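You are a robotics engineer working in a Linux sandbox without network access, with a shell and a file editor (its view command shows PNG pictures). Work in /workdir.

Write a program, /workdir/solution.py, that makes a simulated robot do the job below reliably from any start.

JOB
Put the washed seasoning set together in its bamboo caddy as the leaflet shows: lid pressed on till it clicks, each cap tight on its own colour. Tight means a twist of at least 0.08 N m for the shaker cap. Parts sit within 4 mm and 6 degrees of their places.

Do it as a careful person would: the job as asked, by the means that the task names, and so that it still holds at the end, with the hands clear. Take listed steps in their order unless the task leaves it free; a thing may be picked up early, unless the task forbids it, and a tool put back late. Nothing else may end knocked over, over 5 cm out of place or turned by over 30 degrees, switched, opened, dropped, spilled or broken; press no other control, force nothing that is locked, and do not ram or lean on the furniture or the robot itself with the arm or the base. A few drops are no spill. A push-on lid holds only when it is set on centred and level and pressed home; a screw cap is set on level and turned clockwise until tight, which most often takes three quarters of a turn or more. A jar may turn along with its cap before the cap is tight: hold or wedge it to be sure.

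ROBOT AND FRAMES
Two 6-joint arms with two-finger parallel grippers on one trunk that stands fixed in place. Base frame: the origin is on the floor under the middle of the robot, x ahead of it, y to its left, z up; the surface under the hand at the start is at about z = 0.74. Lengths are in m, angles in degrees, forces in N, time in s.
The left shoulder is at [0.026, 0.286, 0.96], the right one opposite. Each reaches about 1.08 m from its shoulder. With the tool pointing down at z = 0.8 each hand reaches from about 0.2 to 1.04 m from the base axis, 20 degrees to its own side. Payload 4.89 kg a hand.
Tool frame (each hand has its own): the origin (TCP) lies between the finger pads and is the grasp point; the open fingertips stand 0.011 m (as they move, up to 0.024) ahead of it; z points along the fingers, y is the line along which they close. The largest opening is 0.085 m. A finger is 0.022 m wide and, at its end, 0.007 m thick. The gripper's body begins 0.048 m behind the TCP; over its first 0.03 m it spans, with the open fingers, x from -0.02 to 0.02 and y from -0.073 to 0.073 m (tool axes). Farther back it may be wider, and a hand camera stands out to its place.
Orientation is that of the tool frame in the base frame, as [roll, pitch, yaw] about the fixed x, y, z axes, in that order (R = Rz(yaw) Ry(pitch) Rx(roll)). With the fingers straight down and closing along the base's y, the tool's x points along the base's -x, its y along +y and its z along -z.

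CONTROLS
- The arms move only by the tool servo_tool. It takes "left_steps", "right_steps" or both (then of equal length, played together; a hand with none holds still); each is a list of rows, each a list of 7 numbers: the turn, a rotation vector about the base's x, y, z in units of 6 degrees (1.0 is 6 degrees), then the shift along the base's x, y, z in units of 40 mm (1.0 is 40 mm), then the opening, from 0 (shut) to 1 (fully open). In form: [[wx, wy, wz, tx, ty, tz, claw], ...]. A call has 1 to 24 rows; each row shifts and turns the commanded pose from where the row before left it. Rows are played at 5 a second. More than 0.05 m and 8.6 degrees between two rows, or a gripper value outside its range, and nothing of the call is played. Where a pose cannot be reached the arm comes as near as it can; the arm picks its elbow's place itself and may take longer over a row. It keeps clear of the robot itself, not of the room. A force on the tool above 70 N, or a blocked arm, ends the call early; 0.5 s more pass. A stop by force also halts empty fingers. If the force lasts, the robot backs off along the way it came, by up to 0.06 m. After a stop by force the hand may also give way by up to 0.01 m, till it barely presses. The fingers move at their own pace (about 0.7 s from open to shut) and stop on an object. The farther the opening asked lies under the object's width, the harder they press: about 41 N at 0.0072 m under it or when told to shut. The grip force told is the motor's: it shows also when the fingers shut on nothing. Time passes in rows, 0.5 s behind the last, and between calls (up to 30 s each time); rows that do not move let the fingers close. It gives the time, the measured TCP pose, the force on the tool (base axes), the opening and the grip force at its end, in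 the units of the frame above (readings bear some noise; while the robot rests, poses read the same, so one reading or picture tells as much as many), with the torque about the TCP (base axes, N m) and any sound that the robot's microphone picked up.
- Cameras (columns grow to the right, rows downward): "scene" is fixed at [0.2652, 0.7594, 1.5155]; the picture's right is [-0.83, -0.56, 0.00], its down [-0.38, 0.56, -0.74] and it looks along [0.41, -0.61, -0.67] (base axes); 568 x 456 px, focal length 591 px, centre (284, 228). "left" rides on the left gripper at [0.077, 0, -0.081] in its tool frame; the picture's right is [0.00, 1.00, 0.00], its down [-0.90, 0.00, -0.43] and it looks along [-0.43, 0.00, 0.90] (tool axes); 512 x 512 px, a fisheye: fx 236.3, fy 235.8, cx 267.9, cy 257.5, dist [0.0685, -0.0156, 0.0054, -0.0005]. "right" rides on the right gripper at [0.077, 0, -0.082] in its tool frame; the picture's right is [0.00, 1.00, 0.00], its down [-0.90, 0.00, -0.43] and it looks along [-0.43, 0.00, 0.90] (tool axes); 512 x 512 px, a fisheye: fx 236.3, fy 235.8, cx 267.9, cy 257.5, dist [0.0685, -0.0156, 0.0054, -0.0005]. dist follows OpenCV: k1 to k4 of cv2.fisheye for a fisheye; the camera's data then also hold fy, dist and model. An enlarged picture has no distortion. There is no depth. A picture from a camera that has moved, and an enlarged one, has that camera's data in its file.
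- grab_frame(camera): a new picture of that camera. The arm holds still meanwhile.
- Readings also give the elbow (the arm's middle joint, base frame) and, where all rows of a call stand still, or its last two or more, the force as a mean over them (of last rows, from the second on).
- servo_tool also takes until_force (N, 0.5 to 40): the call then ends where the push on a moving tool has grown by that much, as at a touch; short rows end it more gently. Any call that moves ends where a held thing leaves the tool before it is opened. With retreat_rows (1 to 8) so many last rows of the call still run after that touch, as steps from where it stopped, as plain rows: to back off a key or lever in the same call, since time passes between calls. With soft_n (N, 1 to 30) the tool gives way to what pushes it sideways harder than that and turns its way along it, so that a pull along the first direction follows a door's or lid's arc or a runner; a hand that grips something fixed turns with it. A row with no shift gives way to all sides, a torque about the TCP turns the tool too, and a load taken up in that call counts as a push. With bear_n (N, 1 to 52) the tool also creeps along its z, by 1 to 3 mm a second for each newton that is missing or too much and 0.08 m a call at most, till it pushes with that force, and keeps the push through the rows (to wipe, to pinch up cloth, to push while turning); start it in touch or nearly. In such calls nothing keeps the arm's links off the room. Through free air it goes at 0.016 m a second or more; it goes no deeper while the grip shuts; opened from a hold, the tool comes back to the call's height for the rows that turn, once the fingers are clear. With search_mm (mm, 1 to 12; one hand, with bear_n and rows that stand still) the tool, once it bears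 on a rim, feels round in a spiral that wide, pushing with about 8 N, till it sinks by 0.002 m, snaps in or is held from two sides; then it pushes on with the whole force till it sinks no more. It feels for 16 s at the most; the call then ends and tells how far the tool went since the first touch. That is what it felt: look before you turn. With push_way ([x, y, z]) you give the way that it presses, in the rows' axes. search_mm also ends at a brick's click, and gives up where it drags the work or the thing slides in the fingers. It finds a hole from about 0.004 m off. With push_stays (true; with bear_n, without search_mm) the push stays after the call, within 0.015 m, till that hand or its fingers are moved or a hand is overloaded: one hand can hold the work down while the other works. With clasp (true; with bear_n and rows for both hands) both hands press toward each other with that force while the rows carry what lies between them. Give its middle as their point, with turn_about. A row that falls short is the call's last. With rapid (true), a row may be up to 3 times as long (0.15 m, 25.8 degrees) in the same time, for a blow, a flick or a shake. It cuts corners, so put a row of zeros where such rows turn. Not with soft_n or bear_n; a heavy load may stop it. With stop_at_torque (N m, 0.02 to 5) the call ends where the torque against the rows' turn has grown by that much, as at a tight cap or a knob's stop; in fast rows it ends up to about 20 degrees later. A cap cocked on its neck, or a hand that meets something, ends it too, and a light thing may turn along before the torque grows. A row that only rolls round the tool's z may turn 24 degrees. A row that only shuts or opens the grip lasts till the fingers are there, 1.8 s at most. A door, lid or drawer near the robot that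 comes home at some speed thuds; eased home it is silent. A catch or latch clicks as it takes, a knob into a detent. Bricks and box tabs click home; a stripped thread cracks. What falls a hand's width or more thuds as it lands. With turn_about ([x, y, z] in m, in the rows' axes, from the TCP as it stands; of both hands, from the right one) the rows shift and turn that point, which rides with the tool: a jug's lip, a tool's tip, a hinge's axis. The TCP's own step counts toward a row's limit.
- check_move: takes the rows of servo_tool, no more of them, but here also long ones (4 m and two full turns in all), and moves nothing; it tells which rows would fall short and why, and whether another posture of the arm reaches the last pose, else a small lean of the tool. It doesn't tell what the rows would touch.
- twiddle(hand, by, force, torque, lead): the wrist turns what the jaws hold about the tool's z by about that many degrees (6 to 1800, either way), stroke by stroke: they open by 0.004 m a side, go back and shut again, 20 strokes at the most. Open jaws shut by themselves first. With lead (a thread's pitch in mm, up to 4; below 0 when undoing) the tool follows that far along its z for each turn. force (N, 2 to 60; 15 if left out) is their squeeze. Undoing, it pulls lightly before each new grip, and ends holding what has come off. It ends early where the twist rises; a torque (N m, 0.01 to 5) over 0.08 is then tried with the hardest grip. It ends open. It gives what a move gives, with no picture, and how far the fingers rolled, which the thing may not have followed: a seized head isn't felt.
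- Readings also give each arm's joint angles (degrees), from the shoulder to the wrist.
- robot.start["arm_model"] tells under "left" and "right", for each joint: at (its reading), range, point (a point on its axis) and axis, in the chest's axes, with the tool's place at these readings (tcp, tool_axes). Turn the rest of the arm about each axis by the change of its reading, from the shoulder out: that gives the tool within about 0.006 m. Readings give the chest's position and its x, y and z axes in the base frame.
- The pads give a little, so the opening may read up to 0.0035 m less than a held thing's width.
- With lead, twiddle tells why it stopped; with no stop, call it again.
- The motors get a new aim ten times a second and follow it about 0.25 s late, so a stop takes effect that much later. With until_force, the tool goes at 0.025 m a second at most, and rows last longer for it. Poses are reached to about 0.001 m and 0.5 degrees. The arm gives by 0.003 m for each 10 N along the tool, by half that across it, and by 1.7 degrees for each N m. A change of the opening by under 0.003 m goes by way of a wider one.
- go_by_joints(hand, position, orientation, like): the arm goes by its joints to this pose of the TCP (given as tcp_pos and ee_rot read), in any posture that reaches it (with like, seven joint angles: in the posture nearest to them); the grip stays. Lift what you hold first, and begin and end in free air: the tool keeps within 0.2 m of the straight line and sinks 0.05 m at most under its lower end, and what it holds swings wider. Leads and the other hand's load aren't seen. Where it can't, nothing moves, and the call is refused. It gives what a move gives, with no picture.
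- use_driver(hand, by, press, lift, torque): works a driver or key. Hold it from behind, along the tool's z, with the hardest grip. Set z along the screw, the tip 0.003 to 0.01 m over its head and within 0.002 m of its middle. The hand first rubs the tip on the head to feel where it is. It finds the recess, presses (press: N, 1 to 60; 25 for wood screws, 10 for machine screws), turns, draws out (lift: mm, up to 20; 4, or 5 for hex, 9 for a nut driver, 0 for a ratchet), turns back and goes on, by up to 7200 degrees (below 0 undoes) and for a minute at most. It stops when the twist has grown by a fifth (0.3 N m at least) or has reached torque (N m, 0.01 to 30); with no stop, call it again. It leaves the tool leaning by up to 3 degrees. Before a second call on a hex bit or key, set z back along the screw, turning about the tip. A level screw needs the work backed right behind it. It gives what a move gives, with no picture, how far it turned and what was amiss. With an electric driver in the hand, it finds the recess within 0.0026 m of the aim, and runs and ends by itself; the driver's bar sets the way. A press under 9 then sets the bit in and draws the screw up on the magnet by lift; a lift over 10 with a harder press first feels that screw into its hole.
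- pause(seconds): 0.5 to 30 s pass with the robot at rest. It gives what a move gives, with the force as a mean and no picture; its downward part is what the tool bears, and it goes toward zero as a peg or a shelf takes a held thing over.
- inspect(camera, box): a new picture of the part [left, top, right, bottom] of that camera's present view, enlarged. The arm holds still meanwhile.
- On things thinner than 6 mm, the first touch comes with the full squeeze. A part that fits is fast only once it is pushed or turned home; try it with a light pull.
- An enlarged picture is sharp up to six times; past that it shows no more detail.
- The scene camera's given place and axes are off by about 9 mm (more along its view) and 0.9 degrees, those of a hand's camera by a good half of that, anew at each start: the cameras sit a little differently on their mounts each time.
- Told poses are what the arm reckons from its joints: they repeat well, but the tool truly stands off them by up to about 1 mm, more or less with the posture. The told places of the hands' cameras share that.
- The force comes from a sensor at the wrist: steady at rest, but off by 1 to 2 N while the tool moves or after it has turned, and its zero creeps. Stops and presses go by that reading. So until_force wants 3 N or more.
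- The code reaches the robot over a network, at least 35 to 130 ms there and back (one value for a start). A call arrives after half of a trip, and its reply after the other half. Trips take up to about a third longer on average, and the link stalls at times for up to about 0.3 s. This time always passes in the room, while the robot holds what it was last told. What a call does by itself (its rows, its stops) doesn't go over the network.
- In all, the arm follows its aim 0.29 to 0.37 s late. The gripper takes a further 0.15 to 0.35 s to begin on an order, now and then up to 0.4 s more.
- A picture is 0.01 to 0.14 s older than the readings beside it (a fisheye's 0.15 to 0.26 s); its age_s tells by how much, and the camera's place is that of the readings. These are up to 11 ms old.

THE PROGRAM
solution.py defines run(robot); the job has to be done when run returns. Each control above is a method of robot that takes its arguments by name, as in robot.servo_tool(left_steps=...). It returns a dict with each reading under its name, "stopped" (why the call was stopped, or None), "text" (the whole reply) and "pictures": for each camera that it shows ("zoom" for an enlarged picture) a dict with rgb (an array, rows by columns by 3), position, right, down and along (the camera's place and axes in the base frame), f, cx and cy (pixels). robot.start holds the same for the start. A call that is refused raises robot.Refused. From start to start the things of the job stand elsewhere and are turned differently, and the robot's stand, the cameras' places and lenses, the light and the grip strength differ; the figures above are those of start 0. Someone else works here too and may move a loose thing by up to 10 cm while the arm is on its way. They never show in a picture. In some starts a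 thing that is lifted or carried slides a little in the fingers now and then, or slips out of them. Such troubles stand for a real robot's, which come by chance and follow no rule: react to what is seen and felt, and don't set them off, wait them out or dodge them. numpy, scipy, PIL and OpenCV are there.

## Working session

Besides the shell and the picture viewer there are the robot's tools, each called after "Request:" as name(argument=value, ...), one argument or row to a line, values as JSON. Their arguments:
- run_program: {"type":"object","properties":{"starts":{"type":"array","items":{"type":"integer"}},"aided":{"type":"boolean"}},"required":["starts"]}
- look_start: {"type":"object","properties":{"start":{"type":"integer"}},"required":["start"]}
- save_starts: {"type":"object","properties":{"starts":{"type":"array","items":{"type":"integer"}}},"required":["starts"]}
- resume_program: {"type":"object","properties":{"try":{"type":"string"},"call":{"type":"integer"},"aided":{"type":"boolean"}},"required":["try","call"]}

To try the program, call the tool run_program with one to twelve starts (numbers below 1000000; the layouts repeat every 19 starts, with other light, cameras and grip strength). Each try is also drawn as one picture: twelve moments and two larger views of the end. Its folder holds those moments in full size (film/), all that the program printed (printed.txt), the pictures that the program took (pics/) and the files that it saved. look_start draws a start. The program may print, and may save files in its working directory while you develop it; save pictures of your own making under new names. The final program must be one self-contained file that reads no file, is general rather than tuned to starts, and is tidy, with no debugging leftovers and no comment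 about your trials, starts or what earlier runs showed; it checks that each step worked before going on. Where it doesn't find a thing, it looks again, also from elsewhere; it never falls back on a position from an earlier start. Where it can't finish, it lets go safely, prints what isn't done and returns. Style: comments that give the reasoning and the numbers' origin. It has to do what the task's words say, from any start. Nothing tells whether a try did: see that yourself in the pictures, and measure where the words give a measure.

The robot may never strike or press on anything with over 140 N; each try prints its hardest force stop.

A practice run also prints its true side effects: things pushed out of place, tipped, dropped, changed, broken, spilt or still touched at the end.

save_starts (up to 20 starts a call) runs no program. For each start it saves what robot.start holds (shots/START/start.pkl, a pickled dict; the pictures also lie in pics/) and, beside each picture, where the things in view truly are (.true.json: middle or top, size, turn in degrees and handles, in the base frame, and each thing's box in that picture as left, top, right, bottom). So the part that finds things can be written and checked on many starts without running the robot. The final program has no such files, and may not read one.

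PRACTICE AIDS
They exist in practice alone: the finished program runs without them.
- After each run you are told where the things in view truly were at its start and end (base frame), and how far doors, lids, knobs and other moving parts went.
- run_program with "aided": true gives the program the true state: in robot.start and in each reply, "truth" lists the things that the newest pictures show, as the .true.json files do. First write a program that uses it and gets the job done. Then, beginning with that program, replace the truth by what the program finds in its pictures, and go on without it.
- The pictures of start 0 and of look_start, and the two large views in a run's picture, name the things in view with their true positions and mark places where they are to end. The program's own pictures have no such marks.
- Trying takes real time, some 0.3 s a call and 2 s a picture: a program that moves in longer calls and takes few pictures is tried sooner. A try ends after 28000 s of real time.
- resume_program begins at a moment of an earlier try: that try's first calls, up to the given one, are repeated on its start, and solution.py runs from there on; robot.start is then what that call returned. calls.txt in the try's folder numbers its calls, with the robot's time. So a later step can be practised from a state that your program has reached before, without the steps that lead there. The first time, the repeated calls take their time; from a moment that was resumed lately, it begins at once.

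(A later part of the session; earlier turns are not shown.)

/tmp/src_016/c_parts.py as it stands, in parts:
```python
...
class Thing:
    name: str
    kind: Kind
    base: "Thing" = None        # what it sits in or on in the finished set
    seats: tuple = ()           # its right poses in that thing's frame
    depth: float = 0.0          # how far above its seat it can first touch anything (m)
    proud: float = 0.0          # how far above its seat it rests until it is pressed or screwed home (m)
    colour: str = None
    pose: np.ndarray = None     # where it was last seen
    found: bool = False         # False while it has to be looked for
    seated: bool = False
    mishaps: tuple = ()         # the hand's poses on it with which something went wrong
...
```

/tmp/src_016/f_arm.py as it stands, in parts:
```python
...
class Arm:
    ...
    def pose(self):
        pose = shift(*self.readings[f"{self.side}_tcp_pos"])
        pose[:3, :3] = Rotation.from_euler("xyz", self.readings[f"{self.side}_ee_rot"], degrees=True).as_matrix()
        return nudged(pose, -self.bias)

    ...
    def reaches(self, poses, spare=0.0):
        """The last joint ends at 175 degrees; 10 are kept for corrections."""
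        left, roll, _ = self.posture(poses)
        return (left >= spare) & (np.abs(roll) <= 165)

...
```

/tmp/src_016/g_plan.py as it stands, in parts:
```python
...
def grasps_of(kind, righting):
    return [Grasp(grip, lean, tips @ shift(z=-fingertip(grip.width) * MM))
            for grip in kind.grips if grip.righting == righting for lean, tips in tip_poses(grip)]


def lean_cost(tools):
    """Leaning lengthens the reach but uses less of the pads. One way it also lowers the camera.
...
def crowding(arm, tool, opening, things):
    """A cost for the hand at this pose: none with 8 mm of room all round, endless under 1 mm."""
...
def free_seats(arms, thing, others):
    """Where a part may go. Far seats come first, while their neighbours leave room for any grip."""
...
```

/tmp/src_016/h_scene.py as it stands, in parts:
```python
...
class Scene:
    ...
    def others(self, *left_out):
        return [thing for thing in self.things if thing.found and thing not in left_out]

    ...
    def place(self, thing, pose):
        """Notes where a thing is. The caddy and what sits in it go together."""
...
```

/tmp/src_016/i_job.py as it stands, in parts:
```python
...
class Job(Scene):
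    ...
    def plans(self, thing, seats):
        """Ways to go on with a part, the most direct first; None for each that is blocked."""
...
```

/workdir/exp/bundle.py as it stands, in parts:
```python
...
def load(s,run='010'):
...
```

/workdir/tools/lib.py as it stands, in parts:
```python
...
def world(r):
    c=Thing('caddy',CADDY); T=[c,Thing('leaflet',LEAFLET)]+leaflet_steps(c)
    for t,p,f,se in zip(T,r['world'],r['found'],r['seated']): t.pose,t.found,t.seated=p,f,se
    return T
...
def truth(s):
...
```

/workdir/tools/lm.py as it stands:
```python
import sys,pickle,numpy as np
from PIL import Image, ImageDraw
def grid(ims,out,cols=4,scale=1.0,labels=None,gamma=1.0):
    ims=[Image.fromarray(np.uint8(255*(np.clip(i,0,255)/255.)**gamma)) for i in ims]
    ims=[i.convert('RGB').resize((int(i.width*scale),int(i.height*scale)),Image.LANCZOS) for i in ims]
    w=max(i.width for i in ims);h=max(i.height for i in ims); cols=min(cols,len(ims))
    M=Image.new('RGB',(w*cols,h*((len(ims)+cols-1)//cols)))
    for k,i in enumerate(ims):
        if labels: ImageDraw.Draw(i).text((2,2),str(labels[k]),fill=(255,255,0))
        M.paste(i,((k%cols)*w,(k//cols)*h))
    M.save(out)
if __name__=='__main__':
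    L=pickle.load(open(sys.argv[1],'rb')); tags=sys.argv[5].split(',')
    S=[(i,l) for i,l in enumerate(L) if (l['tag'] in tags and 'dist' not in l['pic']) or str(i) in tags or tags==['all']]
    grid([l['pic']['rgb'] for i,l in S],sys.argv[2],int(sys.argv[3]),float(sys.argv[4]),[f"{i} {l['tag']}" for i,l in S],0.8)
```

```bash
cd /workdir; python3 tools/sum.py 016; cat tools/sum.py tools/sv.py
```

```text
016_start910 turns | 120:! servo_tool ['heard: thud'] | 120:T(DROPPED) | REC dipper well [0.752 0.111 0.767] 90.0
016_start911 turns | 115:! servo_tool ['heard: thud'] | 115:T(DROPPED) | REC dipper well [0.785 0.233 0.763] 179.7 | 217:T(DROPPED) | REC seal frame [0.653 0.392 0.745] 0.0
016_start912 turns | 100:! servo_tool ['heard: thud'] | 100:T(DROPPED) | REC tub [0.805 0.208 0.791] 13.1 | v43 meas tub 0.07 [ 0.3 -0.1 -0.1 -0.6 0. -0.1] | 117:T(the tub is not where it was) | REC tub [0.85  0.265 0.776] 0.0 | 166:down 1 True | 179:T(DROPPED) | REC corner cup [ 0.486 -0.151  0.888] 89.9 | v68 meas corner cup 0.14 [ 0.7 -1. -0.2 0. 0.4 -3. ] | 203:T(the corner cup is not where it was) | REC corner cup [ 0.495 -0.151  0.895] 89.9 | v96 meas corner cup 0.24 [-0.9 7.3 0.1 -1.3 -0.1 11.9] | 253:T(the corner cup is not where it was) | REC corner cup [ 0.556 -0.716  0.788] 104.6 | v163 meas corner cup 0.19 [ -0.3 -15.5 -0.2 0.5 0.2 12. ] | 355:T(the corner cup is not where it was) | REC corner cup [ 0.561 -0.712  0.798] 104.7 | v169 meas corner cup 0.49 [-7.3 17.9 -0.1 1.8 0.2 -1.2] | 373:T(the corner cup is not where it was) | REC corner cup [ 0.561 -0.711  0.801] 104.7 | v175 meas corner cup 0.29 [-11.4 11.5 -0.4 0.5 2. -13.4] | 391:T(the corner cup is not where it was) | REC corner cup [ 0.798 -0.726  0.831] 62.3 | v187 meas corner cup 0.27 [16.9 -3.6 -0.1 0.6 0.2 -5.5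] | 413:T(the corner cup is not where it was) | REC corner cup [ 0.807 -0.724  0.835] 62.3 | v193 meas corner cup 0.25 [-10.6 -5.2 -0.1 -1.2 1.2 -11.8] | 431:T(the corner cup is not where it was) | REC corner cup [ 0.802 -0.728  0.826] 62.2 | v197 meas corner cup 0.25 [ -9.6 -6.9 -0.3 -0.1 1.7 -17. ] | 448:T(the corner cup is not where it was) | REC corner cup [ 0.879 -0.655  0.783] 117.2
016_start913 turns 544 539 536 | v40 meas tub 0.15 [-1.6 2.6 -0. 0. -0. 0.8] | 96:T(the tub is not where it was) | REC tub [0.926 0.433 0.776] 0.0 | 259:T(DROPPED) | REC dipper [ 0.735 -0.11   0.75 ] 90.8 | v82 meas dipper well 0.67 [ 1.5 -1.1 0.1 -0. -0. -0.6] | 320:T(DROPPED) | REC seal frame [0.773 0.272 0.757] 10.3 | 402:T(DROPPED) | REC yellow shaker [ 0.865 -0.304  0.78 ] 0.0 | 512:down 1 True | 546:T(DROPPED) | REC red cap [ 0.639 -0.066  0.748] 0.0
016_start914 turns | 97:T(row 9 (left hand): the held thing left the tool) | REC tub [0.877 0.256 0.776] 0.0 | 138:! servo_tool ['heard: thud'] | 138:T(DROPPED) | REC dipper well [ 0.791 -0.167  0.763] 179.6
016_start915 turns 540 543 547 | 99:T(DROPPED) | REC tub [0.962 0.31  0.776] 0.0 | 139:T(row 9 (left hand): the held thing left the tool) | REC dipper well [0.772 0.229 0.767] 88.7 | v65 held corner cup 0.70 [ 0.8 0.4 3.8 0.1 0.3 -0. ] | v66 held corner cup 0.83 [ 0.1 0.4 4.9 0.1 -1.5 -0.1] | v75 held corner cup 0.66 [-0. -0.4 -0.3 0.5 -0. 0.1] | 289:down 1 True | 292:down 2 True | 347:T(DROPPED) | REC dipper [ 0.836 -0.066  0.796] 0.6 | 443:! servo_tool ['heard: thud'] | 443:T(DROPPED) | REC yellow shaker [ 0.814 -0.113  0.78 ] 0.0 | 486:! servo_tool ['heard: thud'] | 486:T(DROPPED) | REC red shaker [ 0.688 -0.05   0.78 ] 0.0 | 570:T(row 3 (right hand): the held thing left the tool) | REC yellow cap [ 0.624 -0.149  0.748] 0.0
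016_start916 turns | v42 held tub 0.30 [ 0.4 -0.3 0.6 0. 0.3 0. ] | v43 held tub 0.88 [ 0. 2.9 22.6 -1.8 -0.1 0.1] | 142:T(DROPPED) | REC corner cup [ 0.948 -0.355  0.765] 0.0 | 202:T(DROPPED) | REC corner cup [ 0.735 -0.172  0.783] 54.3 | v88 meas corner cup 0.06 [ 1.5 -0.2 0.2 0.2 0.2 -1.9] | 240:T(the corner cup is not where it was) | REC corner cup [ 0.483 -0.253  0.781] 102.5 | v96 meas corner cup 0.09 [-1.3 -2.8 1.2 -0. 0.1 0.9] | 262:T(the corner cup is not where it was) | REC corner cup [ 0.823 -0.164  0.797] 89.8 | v120 held corner cup 0.79 [ 3.3 0.9 2.6 -0.1 0.3 -0.2] | v123 held corner cup 0.93 [ 0.1 0.5 3.6 -0.1 -0.2 0.1] | 368:T(DROPPED) | REC dipper [ 0.851 -0.194  0.75 ] 90.3
016_start917 turns 544 544 544 | v46 meas corner cup 0.01 [-0. -0.6 -0. 0. -0. -0.5] | 130:T(the corner cup is not where it was) | REC corner cup [ 0.835 -0.271  0.765] 0.0 | 249:T(DROPPED) | REC seal frame [0.656 0.359 0.745] 0.0 | 290:T(DROPPED) | REC lid [0.787 0.232 0.84 ] 7.2 | v90 meas lid 0.63 [-0.1 2.7 1.3 1.1 -1.1 -0.6] | v91 held lid 0.57 F [ 0.2 0.5 0.2 -0. 0.1 0. ] | v92 held lid 0.62 F [ 1.1 0.4 0.1 0.1 2.1 -0.1] | v93 held lid 0.67 F [ 2. 0.3 1. 0.3 6.6 -0.6] | v95 held lid 0.65 F [-0.3 0.3 0.6 -0.2 -0.2 -0. ] | 329:down 1 True | 333:T(the lid did not click) | v98 meas lid 0.52 [ 0.9 2. 0.1 0. -0. 2. ] | 340:T(the lid is not where it was) | REC lid [0.79  0.185 0.836] 0.0 | v102 meas lid 0.63 [ 1.2 -1.3 0.5 0. -0. -0.3] | 385:T(DROPPED) | REC green shaker [ 0.922 -0.07   0.78 ] 0.0 | 517:down 1 True | 520:down 2 True | 556:T(DROPPED) | REC red cap [0.751 0.009 0.759] 89.8
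import sys,re,glob,numpy as np
def vec(l):
    m=re.findall(r'\[([-\d\. e]+)\]',l); return np.array(m[0].split(),float) if m else None
for d in sorted(glob.glob(f'/workdir/runs/{sys.argv[1]}_*')):
    if sys.argv[2:] and d.split('start')[-1] not in sys.argv[2:]: continue
    L=open(d+'/log.txt').read().split('\n'); out=[]; turns=[]; last=None
    for l in L:
        n=l.split(' ')[0][1:]; b=l.split('] ',1)[-1].strip()
        if b.startswith('TROUBLE'): out.append(f"{n}:T({b[8:].replace('stopped in ','').replace('; the commanded pose is now the measured one','')[:60]})")
        elif b.startswith('RECOVERED'): out.append('REC '+b[10:])
        elif b.startswith('mount') and float(b.split(']')[1].split()[0])>1: out.append(n+':'+b[:70])
        elif re.match(r'v\d+ (held|meas|near)',b):
            sh=float(re.search(r' (\d\.\d\d) ',b).group(1)); v=vec(b)
            if sh<0.68 and 'near' not in b or sh<0.4 or ('held' in b and (np.abs(v[:3]).max()>2.5 or np.abs(v[3:]).max()>2)): out.append(' '.join(b.split()))
        elif b.startswith('down') and not b.startswith('down 0 True'): out.append(n+':'+' '.join(b.split()[:3]))
        elif b.startswith('slid') and float(b.split()[1])>2.5: out.append(n+':'+b)
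        elif b.startswith('screw'): last=b.split()[1]
        elif b.startswith(('PLAN','END')):
            if last: turns.append(last); last=None
        elif b.startswith('review'):
            v=vec(b)
            if v is None or np.hypot(*v[:2])>2.2 or abs(v[2])>1 or np.abs(v[3:]).max()>3.2: out.append(' '.join(b.split()))
        elif b.startswith('!') and 'torque grew' not in b and 'left the tool' not in b and "['heard: snap']" not in b: out.append(n+':'+b[:100])
        elif b.startswith('!') and 'thud' in b: out.append(n+':thud')
        elif 'Traceback' in b: out.append('CRASH')
    print(d.split('/')[-1],'turns',*turns,'|',' | '.join(out))
# usage: sv.py run start out cols scale idx...
exec(open('/workdir/tools/lib.py').read())
run,s,out,cols,sc=sys.argv[1:6]
R=pickle.load(open(glob.glob(f'/workdir/runs/{run}_*{s}*/views.pkl')[0],'rb'))
ims=[]
for a in sys.argv[6:]:
    i=int(a.rstrip('rw')); r=R[i]; v=mkview(r); T=world(r); th=T[r['index']]
    items=[] if a.endswith('r') or r['tag']=='wide' else [(th.kind.shape,r['pose'],(255,0,255))]
    if a.endswith('w'): items+=[(t.kind.shape,t.pose,(0,255,255)) for t in T if t.found and t is not th]
    cov=[] if r['tag'] in('held','wide') else [t for t in T if t.found and t is not th]
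    im=overlay(v,items,2,covers=cov)
    cv2.putText(im,f"{i} {r['tag']} {r['name']} {r['share']:.2f}",(8,30),0,1,(255,255,0),2)
    ims.append(im)
grid(ims,f'/workdir/v/{out}.png',int(cols),float(sc))
```

```bash
cd /workdir; ls runs | cut -c1-3 | uniq -c | tr '\n' ' '; echo; for d in runs/0*; do [ -f $d/log.txt ] || continue; case $d in runs/015*) continue;; esac; awk -v d=$d '/PLAN/{p=$0} / grip /{g=$1 $2} /TROUBLE.*left the tool/{print substr(d,6), g, $1 $2, "row", $7, "|", p}' $d/log.txt; done | cut -c1-150; grep END runs/016*/log.txt
```

```text
      1 002       1 003       1 004       1 005       1 006       1 007       1 008       8 009       4 010       4 011       4 012       8 013      12 014      10 015       8 016 
010_start39 [92168s] [94172s] row 9 | [83 152s] PLAN tub left 0 2.7 True 0
012_start39 [154267s] [156269s] row 1 | [145 250s] PLAN corner cup right -10 2.3 True 27
012_start56 [154275s] [156279s] row 8 | [146 261s] PLAN corner cup right 20 3 False 23
012_start56 [289511s] [291514s] row 1 | [282 501s] PLAN seal frame left 0 10 True 3
012_start56 [323564s] [325568s] row 7 | [316 553s] PLAN lid left 0 28 True 0
013_start38 [145246s] [147249s] row 2 | [138 237s] PLAN corner cup left 0 3 True 1
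014_start47 [285450s] [287454s] row 8 | [276 434s] PLAN green shaker right 0 42 True 0
014_start52 [266438s] [268442s] row 11 | [259 427s] PLAN lid left 0 28 True 1
014_start54 [140251s] [142255s] row 10 | [131 234s] PLAN corner cup right 0 3 True 2
014_start54 [236418s] [238422s] row 9 | [227 400s] PLAN corner cup left 0 3 True 2
014_start54 [292516s] [294519s] row 1 | [283 498s] PLAN dipper left 0 3.2 True 12
016_start914 [95171s] [97175s] row 9 | [86 154s] PLAN tub left 0 2.7 True 1
016_start915 [137249s] [139253s] row 9 | [130 240s] PLAN dipper well left 0 29.5 True 0
016_start915 [5681039s] [5701042s] row 3 | [559 1020s] PLAN yellow cap right 0 37 True 6
runs/016_start910/log.txt:[199 580s] END real 1156 cpu 349
runs/016_start911/log.txt:[233 700s] END real 1420 cpu 447
runs/016_start912/log.txt:[462 2401s] END real 4727 cpu 2409
runs/016_start913/log.txt:[620 1185s] END real 1831 cpu 173
runs/016_start914/log.txt:[174 314s] END real 446 cpu 68
runs/016_start915/log.txt:[682 1257s] END real 1974 cpu 244
runs/016_start916/log.txt:[380 1342s] END real 2629 cpu 1059
runs/016_start917/log.txt:[663 1272s] END real 2000 cpu 239
```

```bash
cd /workdir; cat tools/lib.py; cat exp/dropplan.py; for s in 910 911 914 916; do echo == $s; grep -n "seek\|RECOV\|wide" runs/016_start$s/log.txt | tail -8; done
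```

```text
import pickle,json,sys,time,types,glob,os
sys.path.insert(0,'/workdir/tools')
for f in sorted(glob.glob('/workdir/src/[a-y]_*.py')): exec(compile(open(f).read(),f,'exec'))
from lm import grid
np.set_printoptions(suppress=True,linewidth=200,precision=3)
def note(*a): pass
def mkview(r):
    if r['pic']['rgb'].ndim<3: r['pic']['rgb']=cv2.imdecode(r['pic']['rgb'],1)
    return View(r['pic'],r['tool'],r['mount'],r['opening'])
def world(r):
    c=Thing('caddy',CADDY); T=[c,Thing('leaflet',LEAFLET)]+leaflet_steps(c)
    for t,p,f,se in zip(T,r['world'],r['found'],r['seated']): t.pose,t.found,t.seated=p,f,se
    return T
def overlay(view,items,scale=2,gamma=0.8,covers=()):
    im=np.uint8(255*(np.clip(view.rgb,0,255)/255)**gamma)
    im=cv2.resize(im,None,fx=scale,fy=scale,interpolation=cv2.INTER_CUBIC)
    for shape,pose,col in items:
        try: o=Outline(view,shape,pose,covers)
        except Exception as e: print(e); continue
        for p in o.pixels:
            cv2.circle(im,tuple(int(round(v*16)) for v in (p+0.5)*scale-0.5),24,col,-1,cv2.LINE_AA,4)
    return im
def D(a,b): return (change_between(a,b)*[1e3,1e3,1e3,57.3,57.3,57.3]).round(1)
NAMES={'tub':'clear tub','dipper':'little dipper','lid':'tub lid','green shaker':'peppercorn shaker','yellow shaker':'cumin shaker','red shaker':'chilli shaker','green cap':'shaker cap','yellow cap':'shaker cap','red cap':'shaker cap','caddy':'bamboo caddy'}
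def truth(s):
    s%=19; T={}
    for c in ('scene','left','right'):
        for t in json.load(open(f'/workdir/shots/{s}/pics/000_{c}.true.json'))['things']: T[(t['name'],tuple(t['centre']))]=t
    T=list(T.values())
    if s==8: T.append(dict(name='bamboo caddy',centre=[0.89,0.047,0.752],yaw=-90))
    if s==16: T.append(dict(name='bamboo caddy',centre=[0.84,0.047,0.752],yaw=-90))
    return T
exec(open('/workdir/tools/lib.py').read())
from multiprocessing import Pool
S=pickle.load(open('/tmp/drops.pkl','rb')); d=pickle.load(open('shots/0/start.pkl','rb')); robot=types.SimpleNamespace(start=d)
def one(x):
    k,n,tl,G,p,sh,o=x[:7]
    if not o: return ''
    arms=[Arm(robot,h,dict(d)) for h in HANDS]
    r=S[k][3]; T=world(r); th=T[r['index']]
    gap=th.kind.lowest(p)-TABLE
    th.pose=shift(z=-gap)@p if gap<0.003 else p
    area=cv2.convexHull(np.float32([t['centre'][:2] for t in truth(int(S[k][0])) if 'leaflet' not in t['name']]))[:,0]
    others=[t for t in T if t.found]
    if not th.base.seated and th.base is not T[0]:
        others=[t for t in others if t is not th.base]; th.base.pose=th.base.home
    txt='';t0=time.time()
    J=Job(robot); J.things=others+[th]; J.parts=[t for t in T[2:] if t in J.things]; J.area=area; th.found=True
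    for j in range(7):
        tr=next(filter(None,J.plans(th,free_seats(arms,th,others))),None)
        if tr is None: txt+='NONE'; break
        txt+=('' if tr.thing is th else tr.thing.name)+f"{tr.arm.side[0].upper()}{'e' if tr.grasp.grip.ends else tr.grasp.lean}({tr.cost:.0f})"; tr.thing.pose=tr.goal
        if tr.seat is not None: break
    return f"{k} {n.split()[-1]} {tl}: {txt} {time.time()-t0:.0f}s"
R=pickle.load(open('/tmp/tumble.pkl','rb'))
if sys.argv[1:]: R=[x for x in R if str(x[0]) in sys.argv[1:]]
print(*sorted(filter(None,Pool(2).map(one,[x for x in R if x[2]>0 or x[4][2,3]>0.745],1)),key=lambda s:s.split()[1]),sep=' | ')
== 910
105:[183 458s]   v88 seek dipper well 0.42  ([0.697, 0.26, 0.764], -149)
106:[183 458s]   v89 seek dipper well 0.42  ([0.697, 0.26, 0.764], -149)
107:[188 530s]   v90 wide caddy 0.00 F ([0.0, 0.0, 0.0], 0)
108:[196 534s]   v91 seek dipper well 0.42  ([0.709, 0.151, 0.805], 9)
109:[196 534s]   v92 seek dipper well 0.42  ([0.709, 0.151, 0.805], 9)
110:[197 534s]   v93 seek dipper well 0.93  ([0.771, 0.098, 0.767], 143)
111:[197 534s]   v94 seek dipper well 0.93  ([0.771, 0.098, 0.767], 143)
112:[197 534s] RECOVERED dipper well [0.752 0.111 0.767] 90.0
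== 911
123:[207 578s]   v106 seek dipper well 0.40  ([0.667, 0.282, 0.777], 90)
124:[208 578s]   v107 seek dipper well 0.92  ([0.785, 0.233, 0.787], 100)
125:[208 578s]   v108 seek dipper well 0.92  ([0.785, 0.233, 0.787], 100)
126:[208 578s] RECOVERED dipper well [0.785 0.233 0.763] 179.7
131:[223 675s]   v110 wide caddy 0.00 F ([0.0, 0.0, 0.0], 0)
132:[231 679s]   v111 seek seal frame 0.93  ([0.653, 0.393, 0.74], 90)
133:[231 679s]   v112 seek seal frame 0.93  ([0.653, 0.393, 0.74], 90)
134:[231 679s] RECOVERED seal frame [0.653 0.392 0.745] 0.0
== 914
53:[101 182s]   v39 wide caddy 0.00 F ([0.0, 0.0, 0.0], 0)
54:[109 186s]   v40 seek tub 0.95  ([0.877, 0.256, 0.741], 85)
55:[109 186s]   v41 seek tub 0.95  ([0.877, 0.256, 0.741], 85)
56:[109 186s] RECOVERED tub [0.877 0.256 0.776] 0.0
70:[145 260s]   v48 wide caddy 0.00 F ([0.0, 0.0, 0.0], 0)
71:[153 264s]   v49 seek dipper well 0.90  ([0.79, -0.167, 0.787], 34)
72:[153 264s]   v50 seek dipper well 0.90  ([0.79, -0.167, 0.787], 34)
73:[153 264s] RECOVERED dipper well [ 0.791 -0.167  0.763] 179.6
== 916
153:[297 1021s]   v116 seek corner cup 0.42  ([0.454, -0.074, 0.82], 49)
154:[298 1021s]   v117 seek corner cup 0.95  ([0.827, -0.14, 0.797], -98)
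155:[298 1021s]   v118 seek corner cup 0.95  ([0.827, -0.14, 0.797], -98)
156:[298 1021s] RECOVERED corner cup [ 0.823 -0.164  0.797] 89.8
181:[372 1302s]   v131 wide caddy 0.00 F ([0.0, 0.0, 0.0], 0)
182:[378 1306s]   v132 seek dipper 0.88  ([0.823, -0.186, 0.75], -35)
183:[378 1306s]   v133 seek dipper 0.88  ([0.823, -0.186, 0.75], -35)
184:[378 1306s] RECOVERED dipper [ 0.851 -0.194  0.75 ] 90.3
```

```bash
cd /workdir; python3 tools/sv.py 016 911 a 2 0.6 107r 108r; python3 tools/sv.py 016 914 b 2 0.6 49r 50r;  python3 tools/sv.py 016 910 c 2 0.6 93r 94r; python3 -c "
import cv2,numpy as np
ims=[cv2.imread(f'v/{k}.png') for k in 'abc']; print([i.shape for i in ims]); cv2.imwrite('v/a.png',cv2.resize(np.vstack(ims),None,fx=.7,fy=.7,interpolation=cv2.INTER_AREA))"; grep -n "seek\|RECOV\|wide" runs/016_start911/log.txt | sed -n '20,200p' | awk '{print $3,$4,$5,$6,$7,$8,$9,$10,$11}' | awk 'NR%2==0' | tail -36
```

```text
[(614, 1228, 3), (614, 1228, 3), (614, 1228, 3)]
v37 seek green shaker 0.92 ([0.626, -0.207, 0.739], 50)
v44 seek dipper well 0.35 ([0.665, 0.393, 0.769], 1)
v46 seek dipper well 0.43 ([0.726, 0.385, 0.755], -4)
v48 seek dipper well 0.42 ([0.673, 0.301, 0.777], 87)
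v50 seek dipper well 0.42 ([0.569, 0.63, 0.774], 158)
v52 seek dipper well 0.52 ([0.785, 0.234, 0.785], 82)
v54 wide caddy 0.00 F ([0.0, 0.0, 0.0], 0)
v56 seek dipper well 0.38 ([0.66, 0.391, 0.772], -38)
v58 seek dipper well 0.44 ([0.705, 0.467, 0.867], -29)
v60 seek dipper well 0.44 ([0.708, 0.463, 0.859], -27)
v62 seek dipper well 0.35 ([0.678, 0.308, 0.783], 145)
v64 seek dipper well 0.40 ([0.763, 0.403, 0.766], -87)
v66 seek dipper well 0.52 ([0.674, 0.392, 0.766], -30)
v68 seek dipper well 0.42 ([0.727, 0.36, 0.844], 173)
v70 seek dipper well 0.49 ([0.564, 0.548, 0.756], -167)
v72 seek dipper well 0.52 ([0.564, 0.548, 0.755], -167)
v74 seek dipper well 0.50 ([0.677, 0.273, 0.757], 130)
v76 wide caddy 0.00 F ([0.0, 0.0, 0.0], 0)
v78 seek dipper well 0.38 ([0.739, 0.453, 0.84], -71)
v80 seek dipper well 0.41 ([0.759, 0.422, 0.879], 151)
v82 seek dipper well 0.45 ([0.758, 0.465, 0.862], -69)
v84 seek dipper well 0.33 ([0.705, 0.382, 0.75], -80)
v86 seek dipper well 0.33 ([0.704, 0.37, 0.853], -161)
v88 seek dipper well 0.37 ([0.726, 0.36, 0.836], 11)
v90 seek dipper well 0.39 ([0.773, 0.352, 0.854], 58)
v92 seek dipper well 0.47 ([0.697, 0.274, 0.765], 178)
v94 seek dipper well 0.45 ([0.68, 0.392, 0.767], -68)
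v96 seek dipper well 0.44 ([0.73, 0.379, 0.76], 16)
v98 wide caddy 0.00 F ([0.0, 0.0, 0.0], 0)
v100 seek dipper well 0.36 ([0.671, 0.378, 0.758], -15)
v102 seek dipper well 0.38 ([0.656, 0.362, 0.759], 102)
v104 seek dipper well 0.42 ([0.787, 0.297, 0.876], -177)
v106 seek dipper well 0.40 ([0.667, 0.282, 0.777], 90)
v108 seek dipper well 0.92 ([0.785, 0.233, 0.787], 100)
v110 wide caddy 0.00 F ([0.0, 0.0, 0.0], 0)
v112 seek seal frame 0.93 ([0.653, 0.393, 0.74], 90)
```

View /workdir/v/a.png

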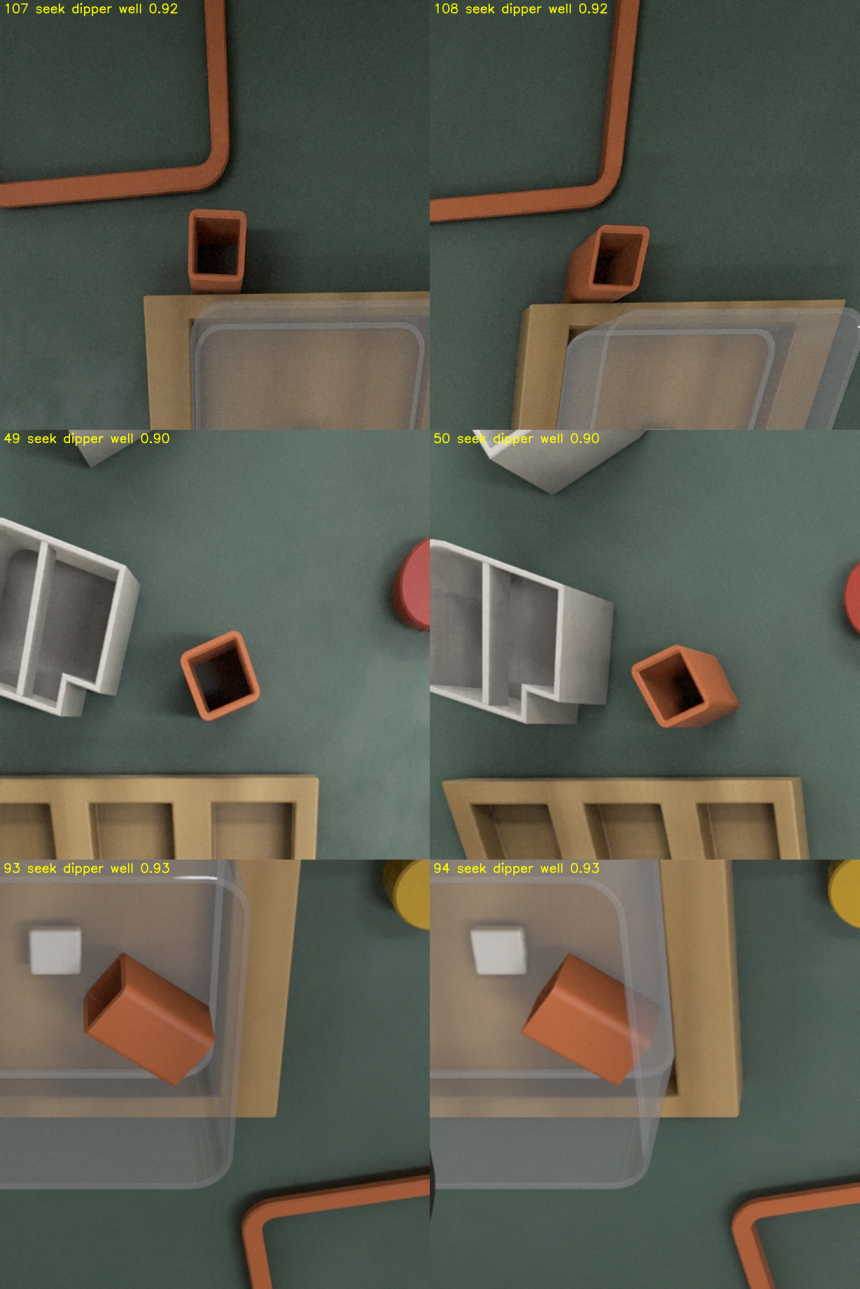

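```bash
cd /workdir; grep -n "well" runs/016_start915/log.txt | head -30;  grep -n "well" runs/016_start914/log.txt | head -5
```

```text
17:[39 71s]   v13 seek dipper well 0.98  ([0.826, 0.238, 0.741], 13)
63:[130 240s] PLAN dipper well left 0 29.5 True 0
64:[134 245s]   v46 meas dipper well 0.91  [-0.3  0.8  0.2 -0.   0.  -0.2]
69:[153 266s]   v48 seek dipper well 0.86  ([0.75, 0.224, 0.766], 13)
70:[153 266s]   v49 seek dipper well 0.86  ([0.75, 0.224, 0.766], 13)
71:[153 266s] RECOVERED dipper well [0.772 0.229 0.767] 88.7
72:[153 266s] PLAN dipper well left -90 29.5 False 7
73:[157 289s]   v50 meas dipper well 0.91  [-0.5  0.5 -1.5 -0.3  0.7 -0.3]
75:[164 301s]   v51 held dipper well 0.95  [-0.3  1.  -0.1  0.1  0.   0.2]
77:[171 308s]   v52 meas dipper well 0.97  [ 0.7  0.5  0.5 -0.4  0.1 -0.2]
78:[171 308s] PLAN dipper well left -40 29.5 False 53
79:[175 314s]   v53 meas dipper well 1.00  [ 0.5  0.9 -1.1  0.4 -0.2  0.1]
81:[183 330s]   v54 held dipper well 0.97  [0.4 0.9 0.9 0.1 0.1 0.1]
83:[190 337s]   v55 meas dipper well 0.98  [-0.4 -0.7  0.4  0.   0.3  0. ]
84:[190 337s] PLAN dipper well left 0 29.5 True 0
85:[194 341s]   v56 meas dipper well 0.89  [ 1.6  0.4  0.4 -0.  -0.  -0. ]
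87:[201 351s]   v57 held dipper well 0.86  [ 0.4  0.2 -0.3  0.1  0.1 -0.1]
90:[208 362s]   v59 meas dipper well 0.90  [-0.1 -0.7  0.5 -0.   0.2 -0.2]
150:[370 635s]   v93 meas dipper well 0.80  [ 0.7  1.2  0.  -0.  -0.   1.1]
17:[37 66s]   v13 seek dipper well 1.00  ([0.791, -0.167, 0.74], 22)
64:[127 228s] PLAN dipper well right 5 29.5 True 7
66:[133 239s]   v47 meas dipper well 0.95  [-0.2 -1.4  0.2  0.   0.  -0. ]
71:[153 264s]   v49 seek dipper well 0.90  ([0.79, -0.167, 0.787], 34)
72:[153 264s]   v50 seek dipper well 0.90  ([0.79, -0.167, 0.787], 34)
```

```bash
cd /workdir; python3 tools/sv.py 016 915 a 3 0.45 46r 50r 52r 53r 55r 56r
```

```text
(no output)
```

View /workdir/v/a.png

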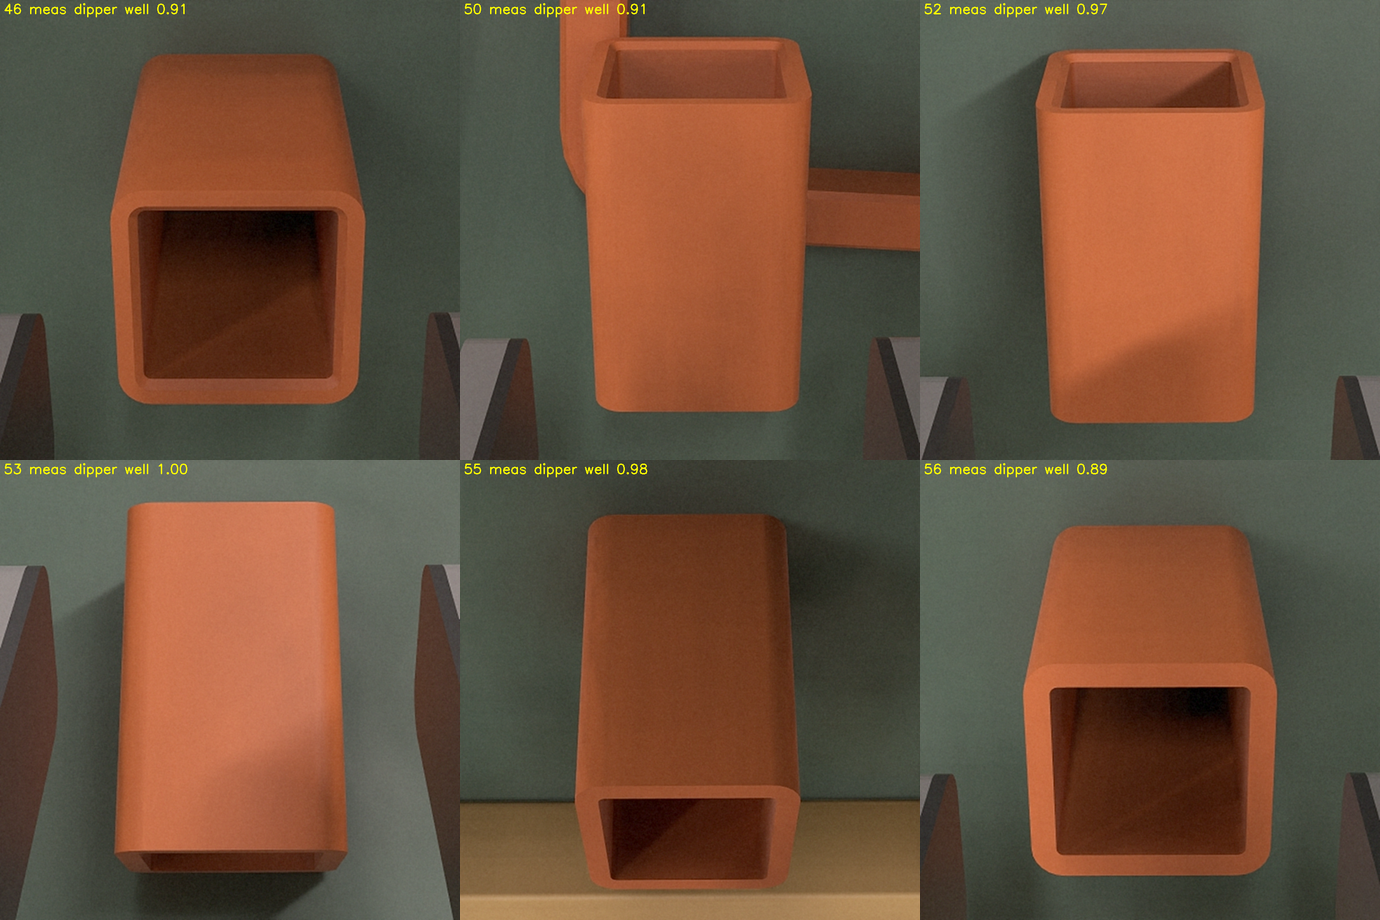

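```bash
cd /workdir; cat > exp/replan.py <<'E'
# usage: replan.py run:start[:view] ...   plans on from the world as it was after that (default: last) 'seek' view of the stuck part
exec(open('/workdir/tools/lib.py').read())
d=pickle.load(open('shots/0/start.pkl','rb')); robot=types.SimpleNamespace(start=d)
def setup(run,s,i=None):
    R=pickle.load(open(f'runs/{run}_start{s}/views.pkl','rb'))
    r=R[-1 if i is None else int(i)]; T=world(r)
    J=Job(robot); J.things=T; J.parts=T[2:]; J.caddy,J.leaflet=T[:2]
    th=T[r['index']]; J.place(th,r['pose'])
    J.area=cv2.convexHull(np.float32([t['centre'][:2] for t in truth(int(s)) if 'leaflet' not in t['name']]))[:,0]
    return J,next(p for p in J.parts if not p.seated)
def go(J,th):
    txt='';t0=time.time()
    for j in range(7):
        tr=next(filter(None,J.plans(th,free_seats(J.arms,th,J.others(th)))),None)
        if tr is None: txt+='NONE'; break
        txt+=('' if tr.thing is th else tr.thing.name)+f"{tr.arm.side[0].upper()}{'e' if tr.grasp.grip.ends else tr.grasp.lean}({tr.cost:.0f})"; tr.thing.pose=tr.goal
        if tr.seat is not None: break
    return f"{th.name}: {txt} {time.time()-t0:.0f}s"
if __name__=='__main__':
    for a in sys.argv[1:]: print(a,go(*setup(*a.split(':'))))
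E
export OMP_NUM_THREADS=1 OPENBLAS_NUM_THREADS=1; cat > /tmp/t.py <<'E'
__name__='x'
exec(open('/workdir/exp/replan.py').read())
for s in ('914','916','910'):
    J,th=setup('016',s); print(s,go(J,th))
    G=grasps_of(th.kind,True); oth=J.others(th)
    ok=[g for g in G if (th.pose@g.tool)[2,2]<-0.5 and abs((th.pose@g.tool)[2,1])<0.4]
    print(len(G),len(ok))
    for arm in J.arms:
        rr=[(g.lean,round(lean_cost(th.pose@g.tool).item()),round(min(999,crowding(arm,th.pose@g.tool,g.opened,oth)))) for g in ok if arm.reaches(th.pose@g.tool) and lean_cost(th.pose@g.tool)<999]
        print(arm.side,len(rr),sorted(set(x for x in rr if x[2]<999))[:60])
E
python3 /tmp/t.py
```

```text
Traceback (most recent call last):
  File "/tmp/t.py", line 2, in <module>
    exec(open('/workdir/exp/replan.py').read())
    ~~~~^^^^^^^^^^^^^^^^^^^^^^^^^^^^^^^^^^^^^^^
  File "<string>", line 2, in <module>
  File "<string>", line 3, in <module>
  File "/workdir/src/c_parts.py", line 256, in <module>
    @dataclass(eq=False)
     ~~~~~~~~~^^^^^^^^^^
AttributeError: 'NoneType' object has no attribute '__dict__'. Did you mean: '__dir__'?
```

```bash
cd /workdir; export OMP_NUM_THREADS=1 OPENBLAS_NUM_THREADS=1; sed -i 's/    base: "Thing" = None        # what it sits in or on in the finished set/    base: object = None         # the thing that it sits in or on in the finished set/' src/c_parts.py; sed -i '1d' /tmp/t.py; python3 /tmp/t.py
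```

```text
914 dipper well: NONE 0s
388 52
left 24 [(-150, 31, 0), (-145, 36, 0), (-140, 41, 0), (-135, 46, 0), (-130, 51, 0), (-130, 51, 2), (-125, 56, 3), (-125, 56, 24), (130, 66, 2), (135, 59, 0), (140, 53, 0), (145, 46, 0), (150, 40, 0)]
right 31 [(-150, 30, 0), (-150, 31, 0), (-145, 35, 0), (-145, 36, 0), (-140, 40, 0), (-140, 41, 0), (-135, 45, 0), (-135, 46, 0), (-130, 51, 2), (-125, 56, 24), (130, 66, 27), (135, 59, 0), (140, 53, 0), (145, 46, 0), (150, 39, 0), (150, 40, 0)]
916 dipper: NONE 43s
4392 468
left 110 []
right 308 []
910 dipper well: NONE 16s
388 96
left 82 []
right 64 []
```

```bash
cd /workdir; grep -n -B1 "RECOV" runs/016_start912/log.txt | grep seek | cut -c1-110;  grep -n -B1 "RECOV" runs/016_start916/log.txt | grep seek| cut -c1-110; sed -n '/179 /,/203 /p' runs/016_start912/log.txt | cut -c1-120
```

```text
56-[112 198s]   v42 seek tub 0.91  ([0.805, 0.2, 0.757], 176)
63-[131 239s]   v46 seek tub 0.92  ([0.85, 0.265, 0.74], -177)
95-[199 341s]   v67 seek corner cup 0.70  ([0.484, -0.176, 0.888], -66)
126-[249 838s]   v95 seek corner cup 0.79  ([0.493, -0.176, 0.895], -62)
196-[351 1732s]   v162 seek corner cup 0.74  ([0.556, -0.74, 0.794], -136)
205-[369 1902s]   v168 seek corner cup 0.73  ([0.561, -0.736, 0.805], -134)
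214-[387 1980s]   v174 seek corner cup 0.74  ([0.561, -0.735, 0.808], -135)
229-[408 2059s]   v186 seek corner cup 0.69  ([0.799, -0.704, 0.819], 19)
238-[426 2231s]   v192 seek corner cup 0.69  ([0.807, -0.702, 0.823], 33)
245-[443 2314s]   v196 seek corner cup 0.69  ([0.802, -0.706, 0.815], 33)
252-[460 2366s]   v200 seek corner cup 0.72  ([0.879, -0.678, 0.795], -142)
77-[156 272s]   v56 seek corner cup 0.82  ([0.948, -0.355, 0.74], 115)
118-[235 555s]   v87 seek corner cup 0.66  ([0.735, -0.192, 0.765], -157)
129-[256 731s]   v95 seek corner cup 0.65  ([0.483, -0.277, 0.786], -1)
155-[298 1021s]   v118 seek corner cup 0.95  ([0.827, -0.14, 0.797], -98)
183-[378 1306s]   v133 seek dipper 0.88  ([0.823, -0.186, 0.75], -35)
[179 324s] TROUBLE DROPPED
[187 337s]   v57 wide caddy 0.00 F ([0.0, 0.0, 0.0], 0)
[195 341s]   v58 seek corner cup 0.53  ([0.502, -0.16, 0.805], -61)
[195 341s]   v59 seek corner cup 0.53  ([0.502, -0.16, 0.805], -61)
[196 341s]   v60 seek corner cup 0.19  ([0.689, -0.202, 0.775], 11)
[196 341s]   v61 seek corner cup 0.19  ([0.689, -0.202, 0.775], 11)
[197 341s]   v62 seek corner cup 0.27  ([0.505, -0.33, 0.8], -2)
[197 341s]   v63 seek corner cup 0.27  ([0.505, -0.33, 0.8], -2)
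[198 341s]   v64 seek corner cup 0.50  ([0.41, -0.09, 0.801], -113)
[198 341s]   v65 seek corner cup 0.50  ([0.41, -0.09, 0.801], -113)
[199 341s]   v66 seek corner cup 0.70  ([0.484, -0.176, 0.888], -66)
[199 341s]   v67 seek corner cup 0.70  ([0.484, -0.176, 0.888], -66)
[199 341s] RECOVERED corner cup [ 0.486 -0.151  0.888] 89.9
[199 341s] PLAN corner cup right 90 50 False 40
[203 498s]   v68 meas corner cup 0.14  [ 0.7 -1.  -0.2  0.   0.4 -3. ]
[405 2059s]   v179 seek corner cup 0.59  ([0.658, -0.712, 0.824], -12)
[405 2059s]   v180 seek corner cup 0.59  ([0.658, -0.712, 0.824], -12)
[406 2059s]   v181 seek corner cup 0.52  ([0.762, -0.712, 0.827], -167)
[406 2059s]   v182 seek corner cup 0.52  ([0.762, -0.712, 0.827], -167)
[407 2059s]   v183 seek corner cup 0.55  ([0.859, -0.71, 0.828], -109)
[407 2059s]   v184 seek corner cup 0.55  ([0.859, -0.71, 0.828], -109)
[408 2059s]   v185 seek corner cup 0.69  ([0.799, -0.704, 0.819], 19)
[408 2059s]   v186 seek corner cup 0.69  ([0.799, -0.704, 0.819], 19)
[408 2059s] RECOVERED corner cup [ 0.798 -0.726  0.831] 62.3
[408 2059s] PLAN corner cup right -35 65 False 51
[413 2218s]   v187 meas corner cup 0.27  [16.9 -3.6 -0.1  0.6  0.2 -5.5]
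[413 2218s] TROUBLE the corner cup is not where it was
[417 2228s]   v188 wide caddy 0.00 F ([0.0, 0.0, 0.0], 0)
[425 2231s]   v189 seek corner cup 0.53  ([0.859, -0.71, 0.828], -107)
[425 2231s]   v190 seek corner cup 0.53  ([0.859, -0.71, 0.828], -107)
[426 2231s]   v191 seek corner cup 0.69  ([0.807, -0.702, 0.823], 33)
[426 2231s]   v192 seek corner cup 0.69  ([0.807, -0.702, 0.823], 33)
[426 2231s] RECOVERED corner cup [ 0.807 -0.724  0.835] 62.3
[426 2231s] PLAN corner cup right -45 65 False 63
[431 2300s]   v193 meas corner cup 0.25  [-10.6  -5.2  -0.1  -1.2   1.2 -11.8]
[431 2300s] TROUBLE the corner cup is not where it was
[435 2310s]   v194 wide caddy 0.00 F ([0.0, 0.0, 0.0], 0)
[443 2314s]   v195 seek corner cup 0.69  ([0.802, -0.706, 0.815], 33)
[443 2314s]   v196 seek corner cup 0.69  ([0.802, -0.706, 0.815], 33)
[443 2314s] RECOVERED corner cup [ 0.802 -0.728  0.826] 62.2
[443 2314s] PLAN corner cup right -45 65 False 65
[448 2353s]   v197 meas corner cup 0.25  [ -9.6  -6.9  -0.3  -0.1   1.7 -17. ]
[448 2353s] TROUBLE the corner cup is not where it was
[452 2362s]   v198 wide caddy 0.00 F ([0.0, 0.0, 0.0], 0)
[460 2366s]   v199 seek corner cup 0.72  ([0.879, -0.678, 0.795], -142)
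[460 2366s]   v200 seek corner cup 0.72  ([0.879, -0.678, 0.795], -142)
[460 2366s] RECOVERED corner cup [ 0.879 -0.655  0.783] 117.2
[462 2401s] END real 4727 cpu 2409
```

```bash
cd /workdir; python3 tools/sv.py 016 912 a 4 0.35 57 66 67 162; python3 tools/sv.py 016 916 b 4 0.35 86 87 95 118;  python3 -c "
import cv2,numpy as np
ims=[cv2.imread(f'v/{k}.png') for k in 'ab']; cv2.imwrite('v/a.png',np.vstack(ims))"; grep "seek corner" runs/016_start912/log.txt | awk 'NR%2==0' | grep "(\[0.[78][0-9]*, 0.[01]" | cut -c1-100
```

```text
(no output)
```

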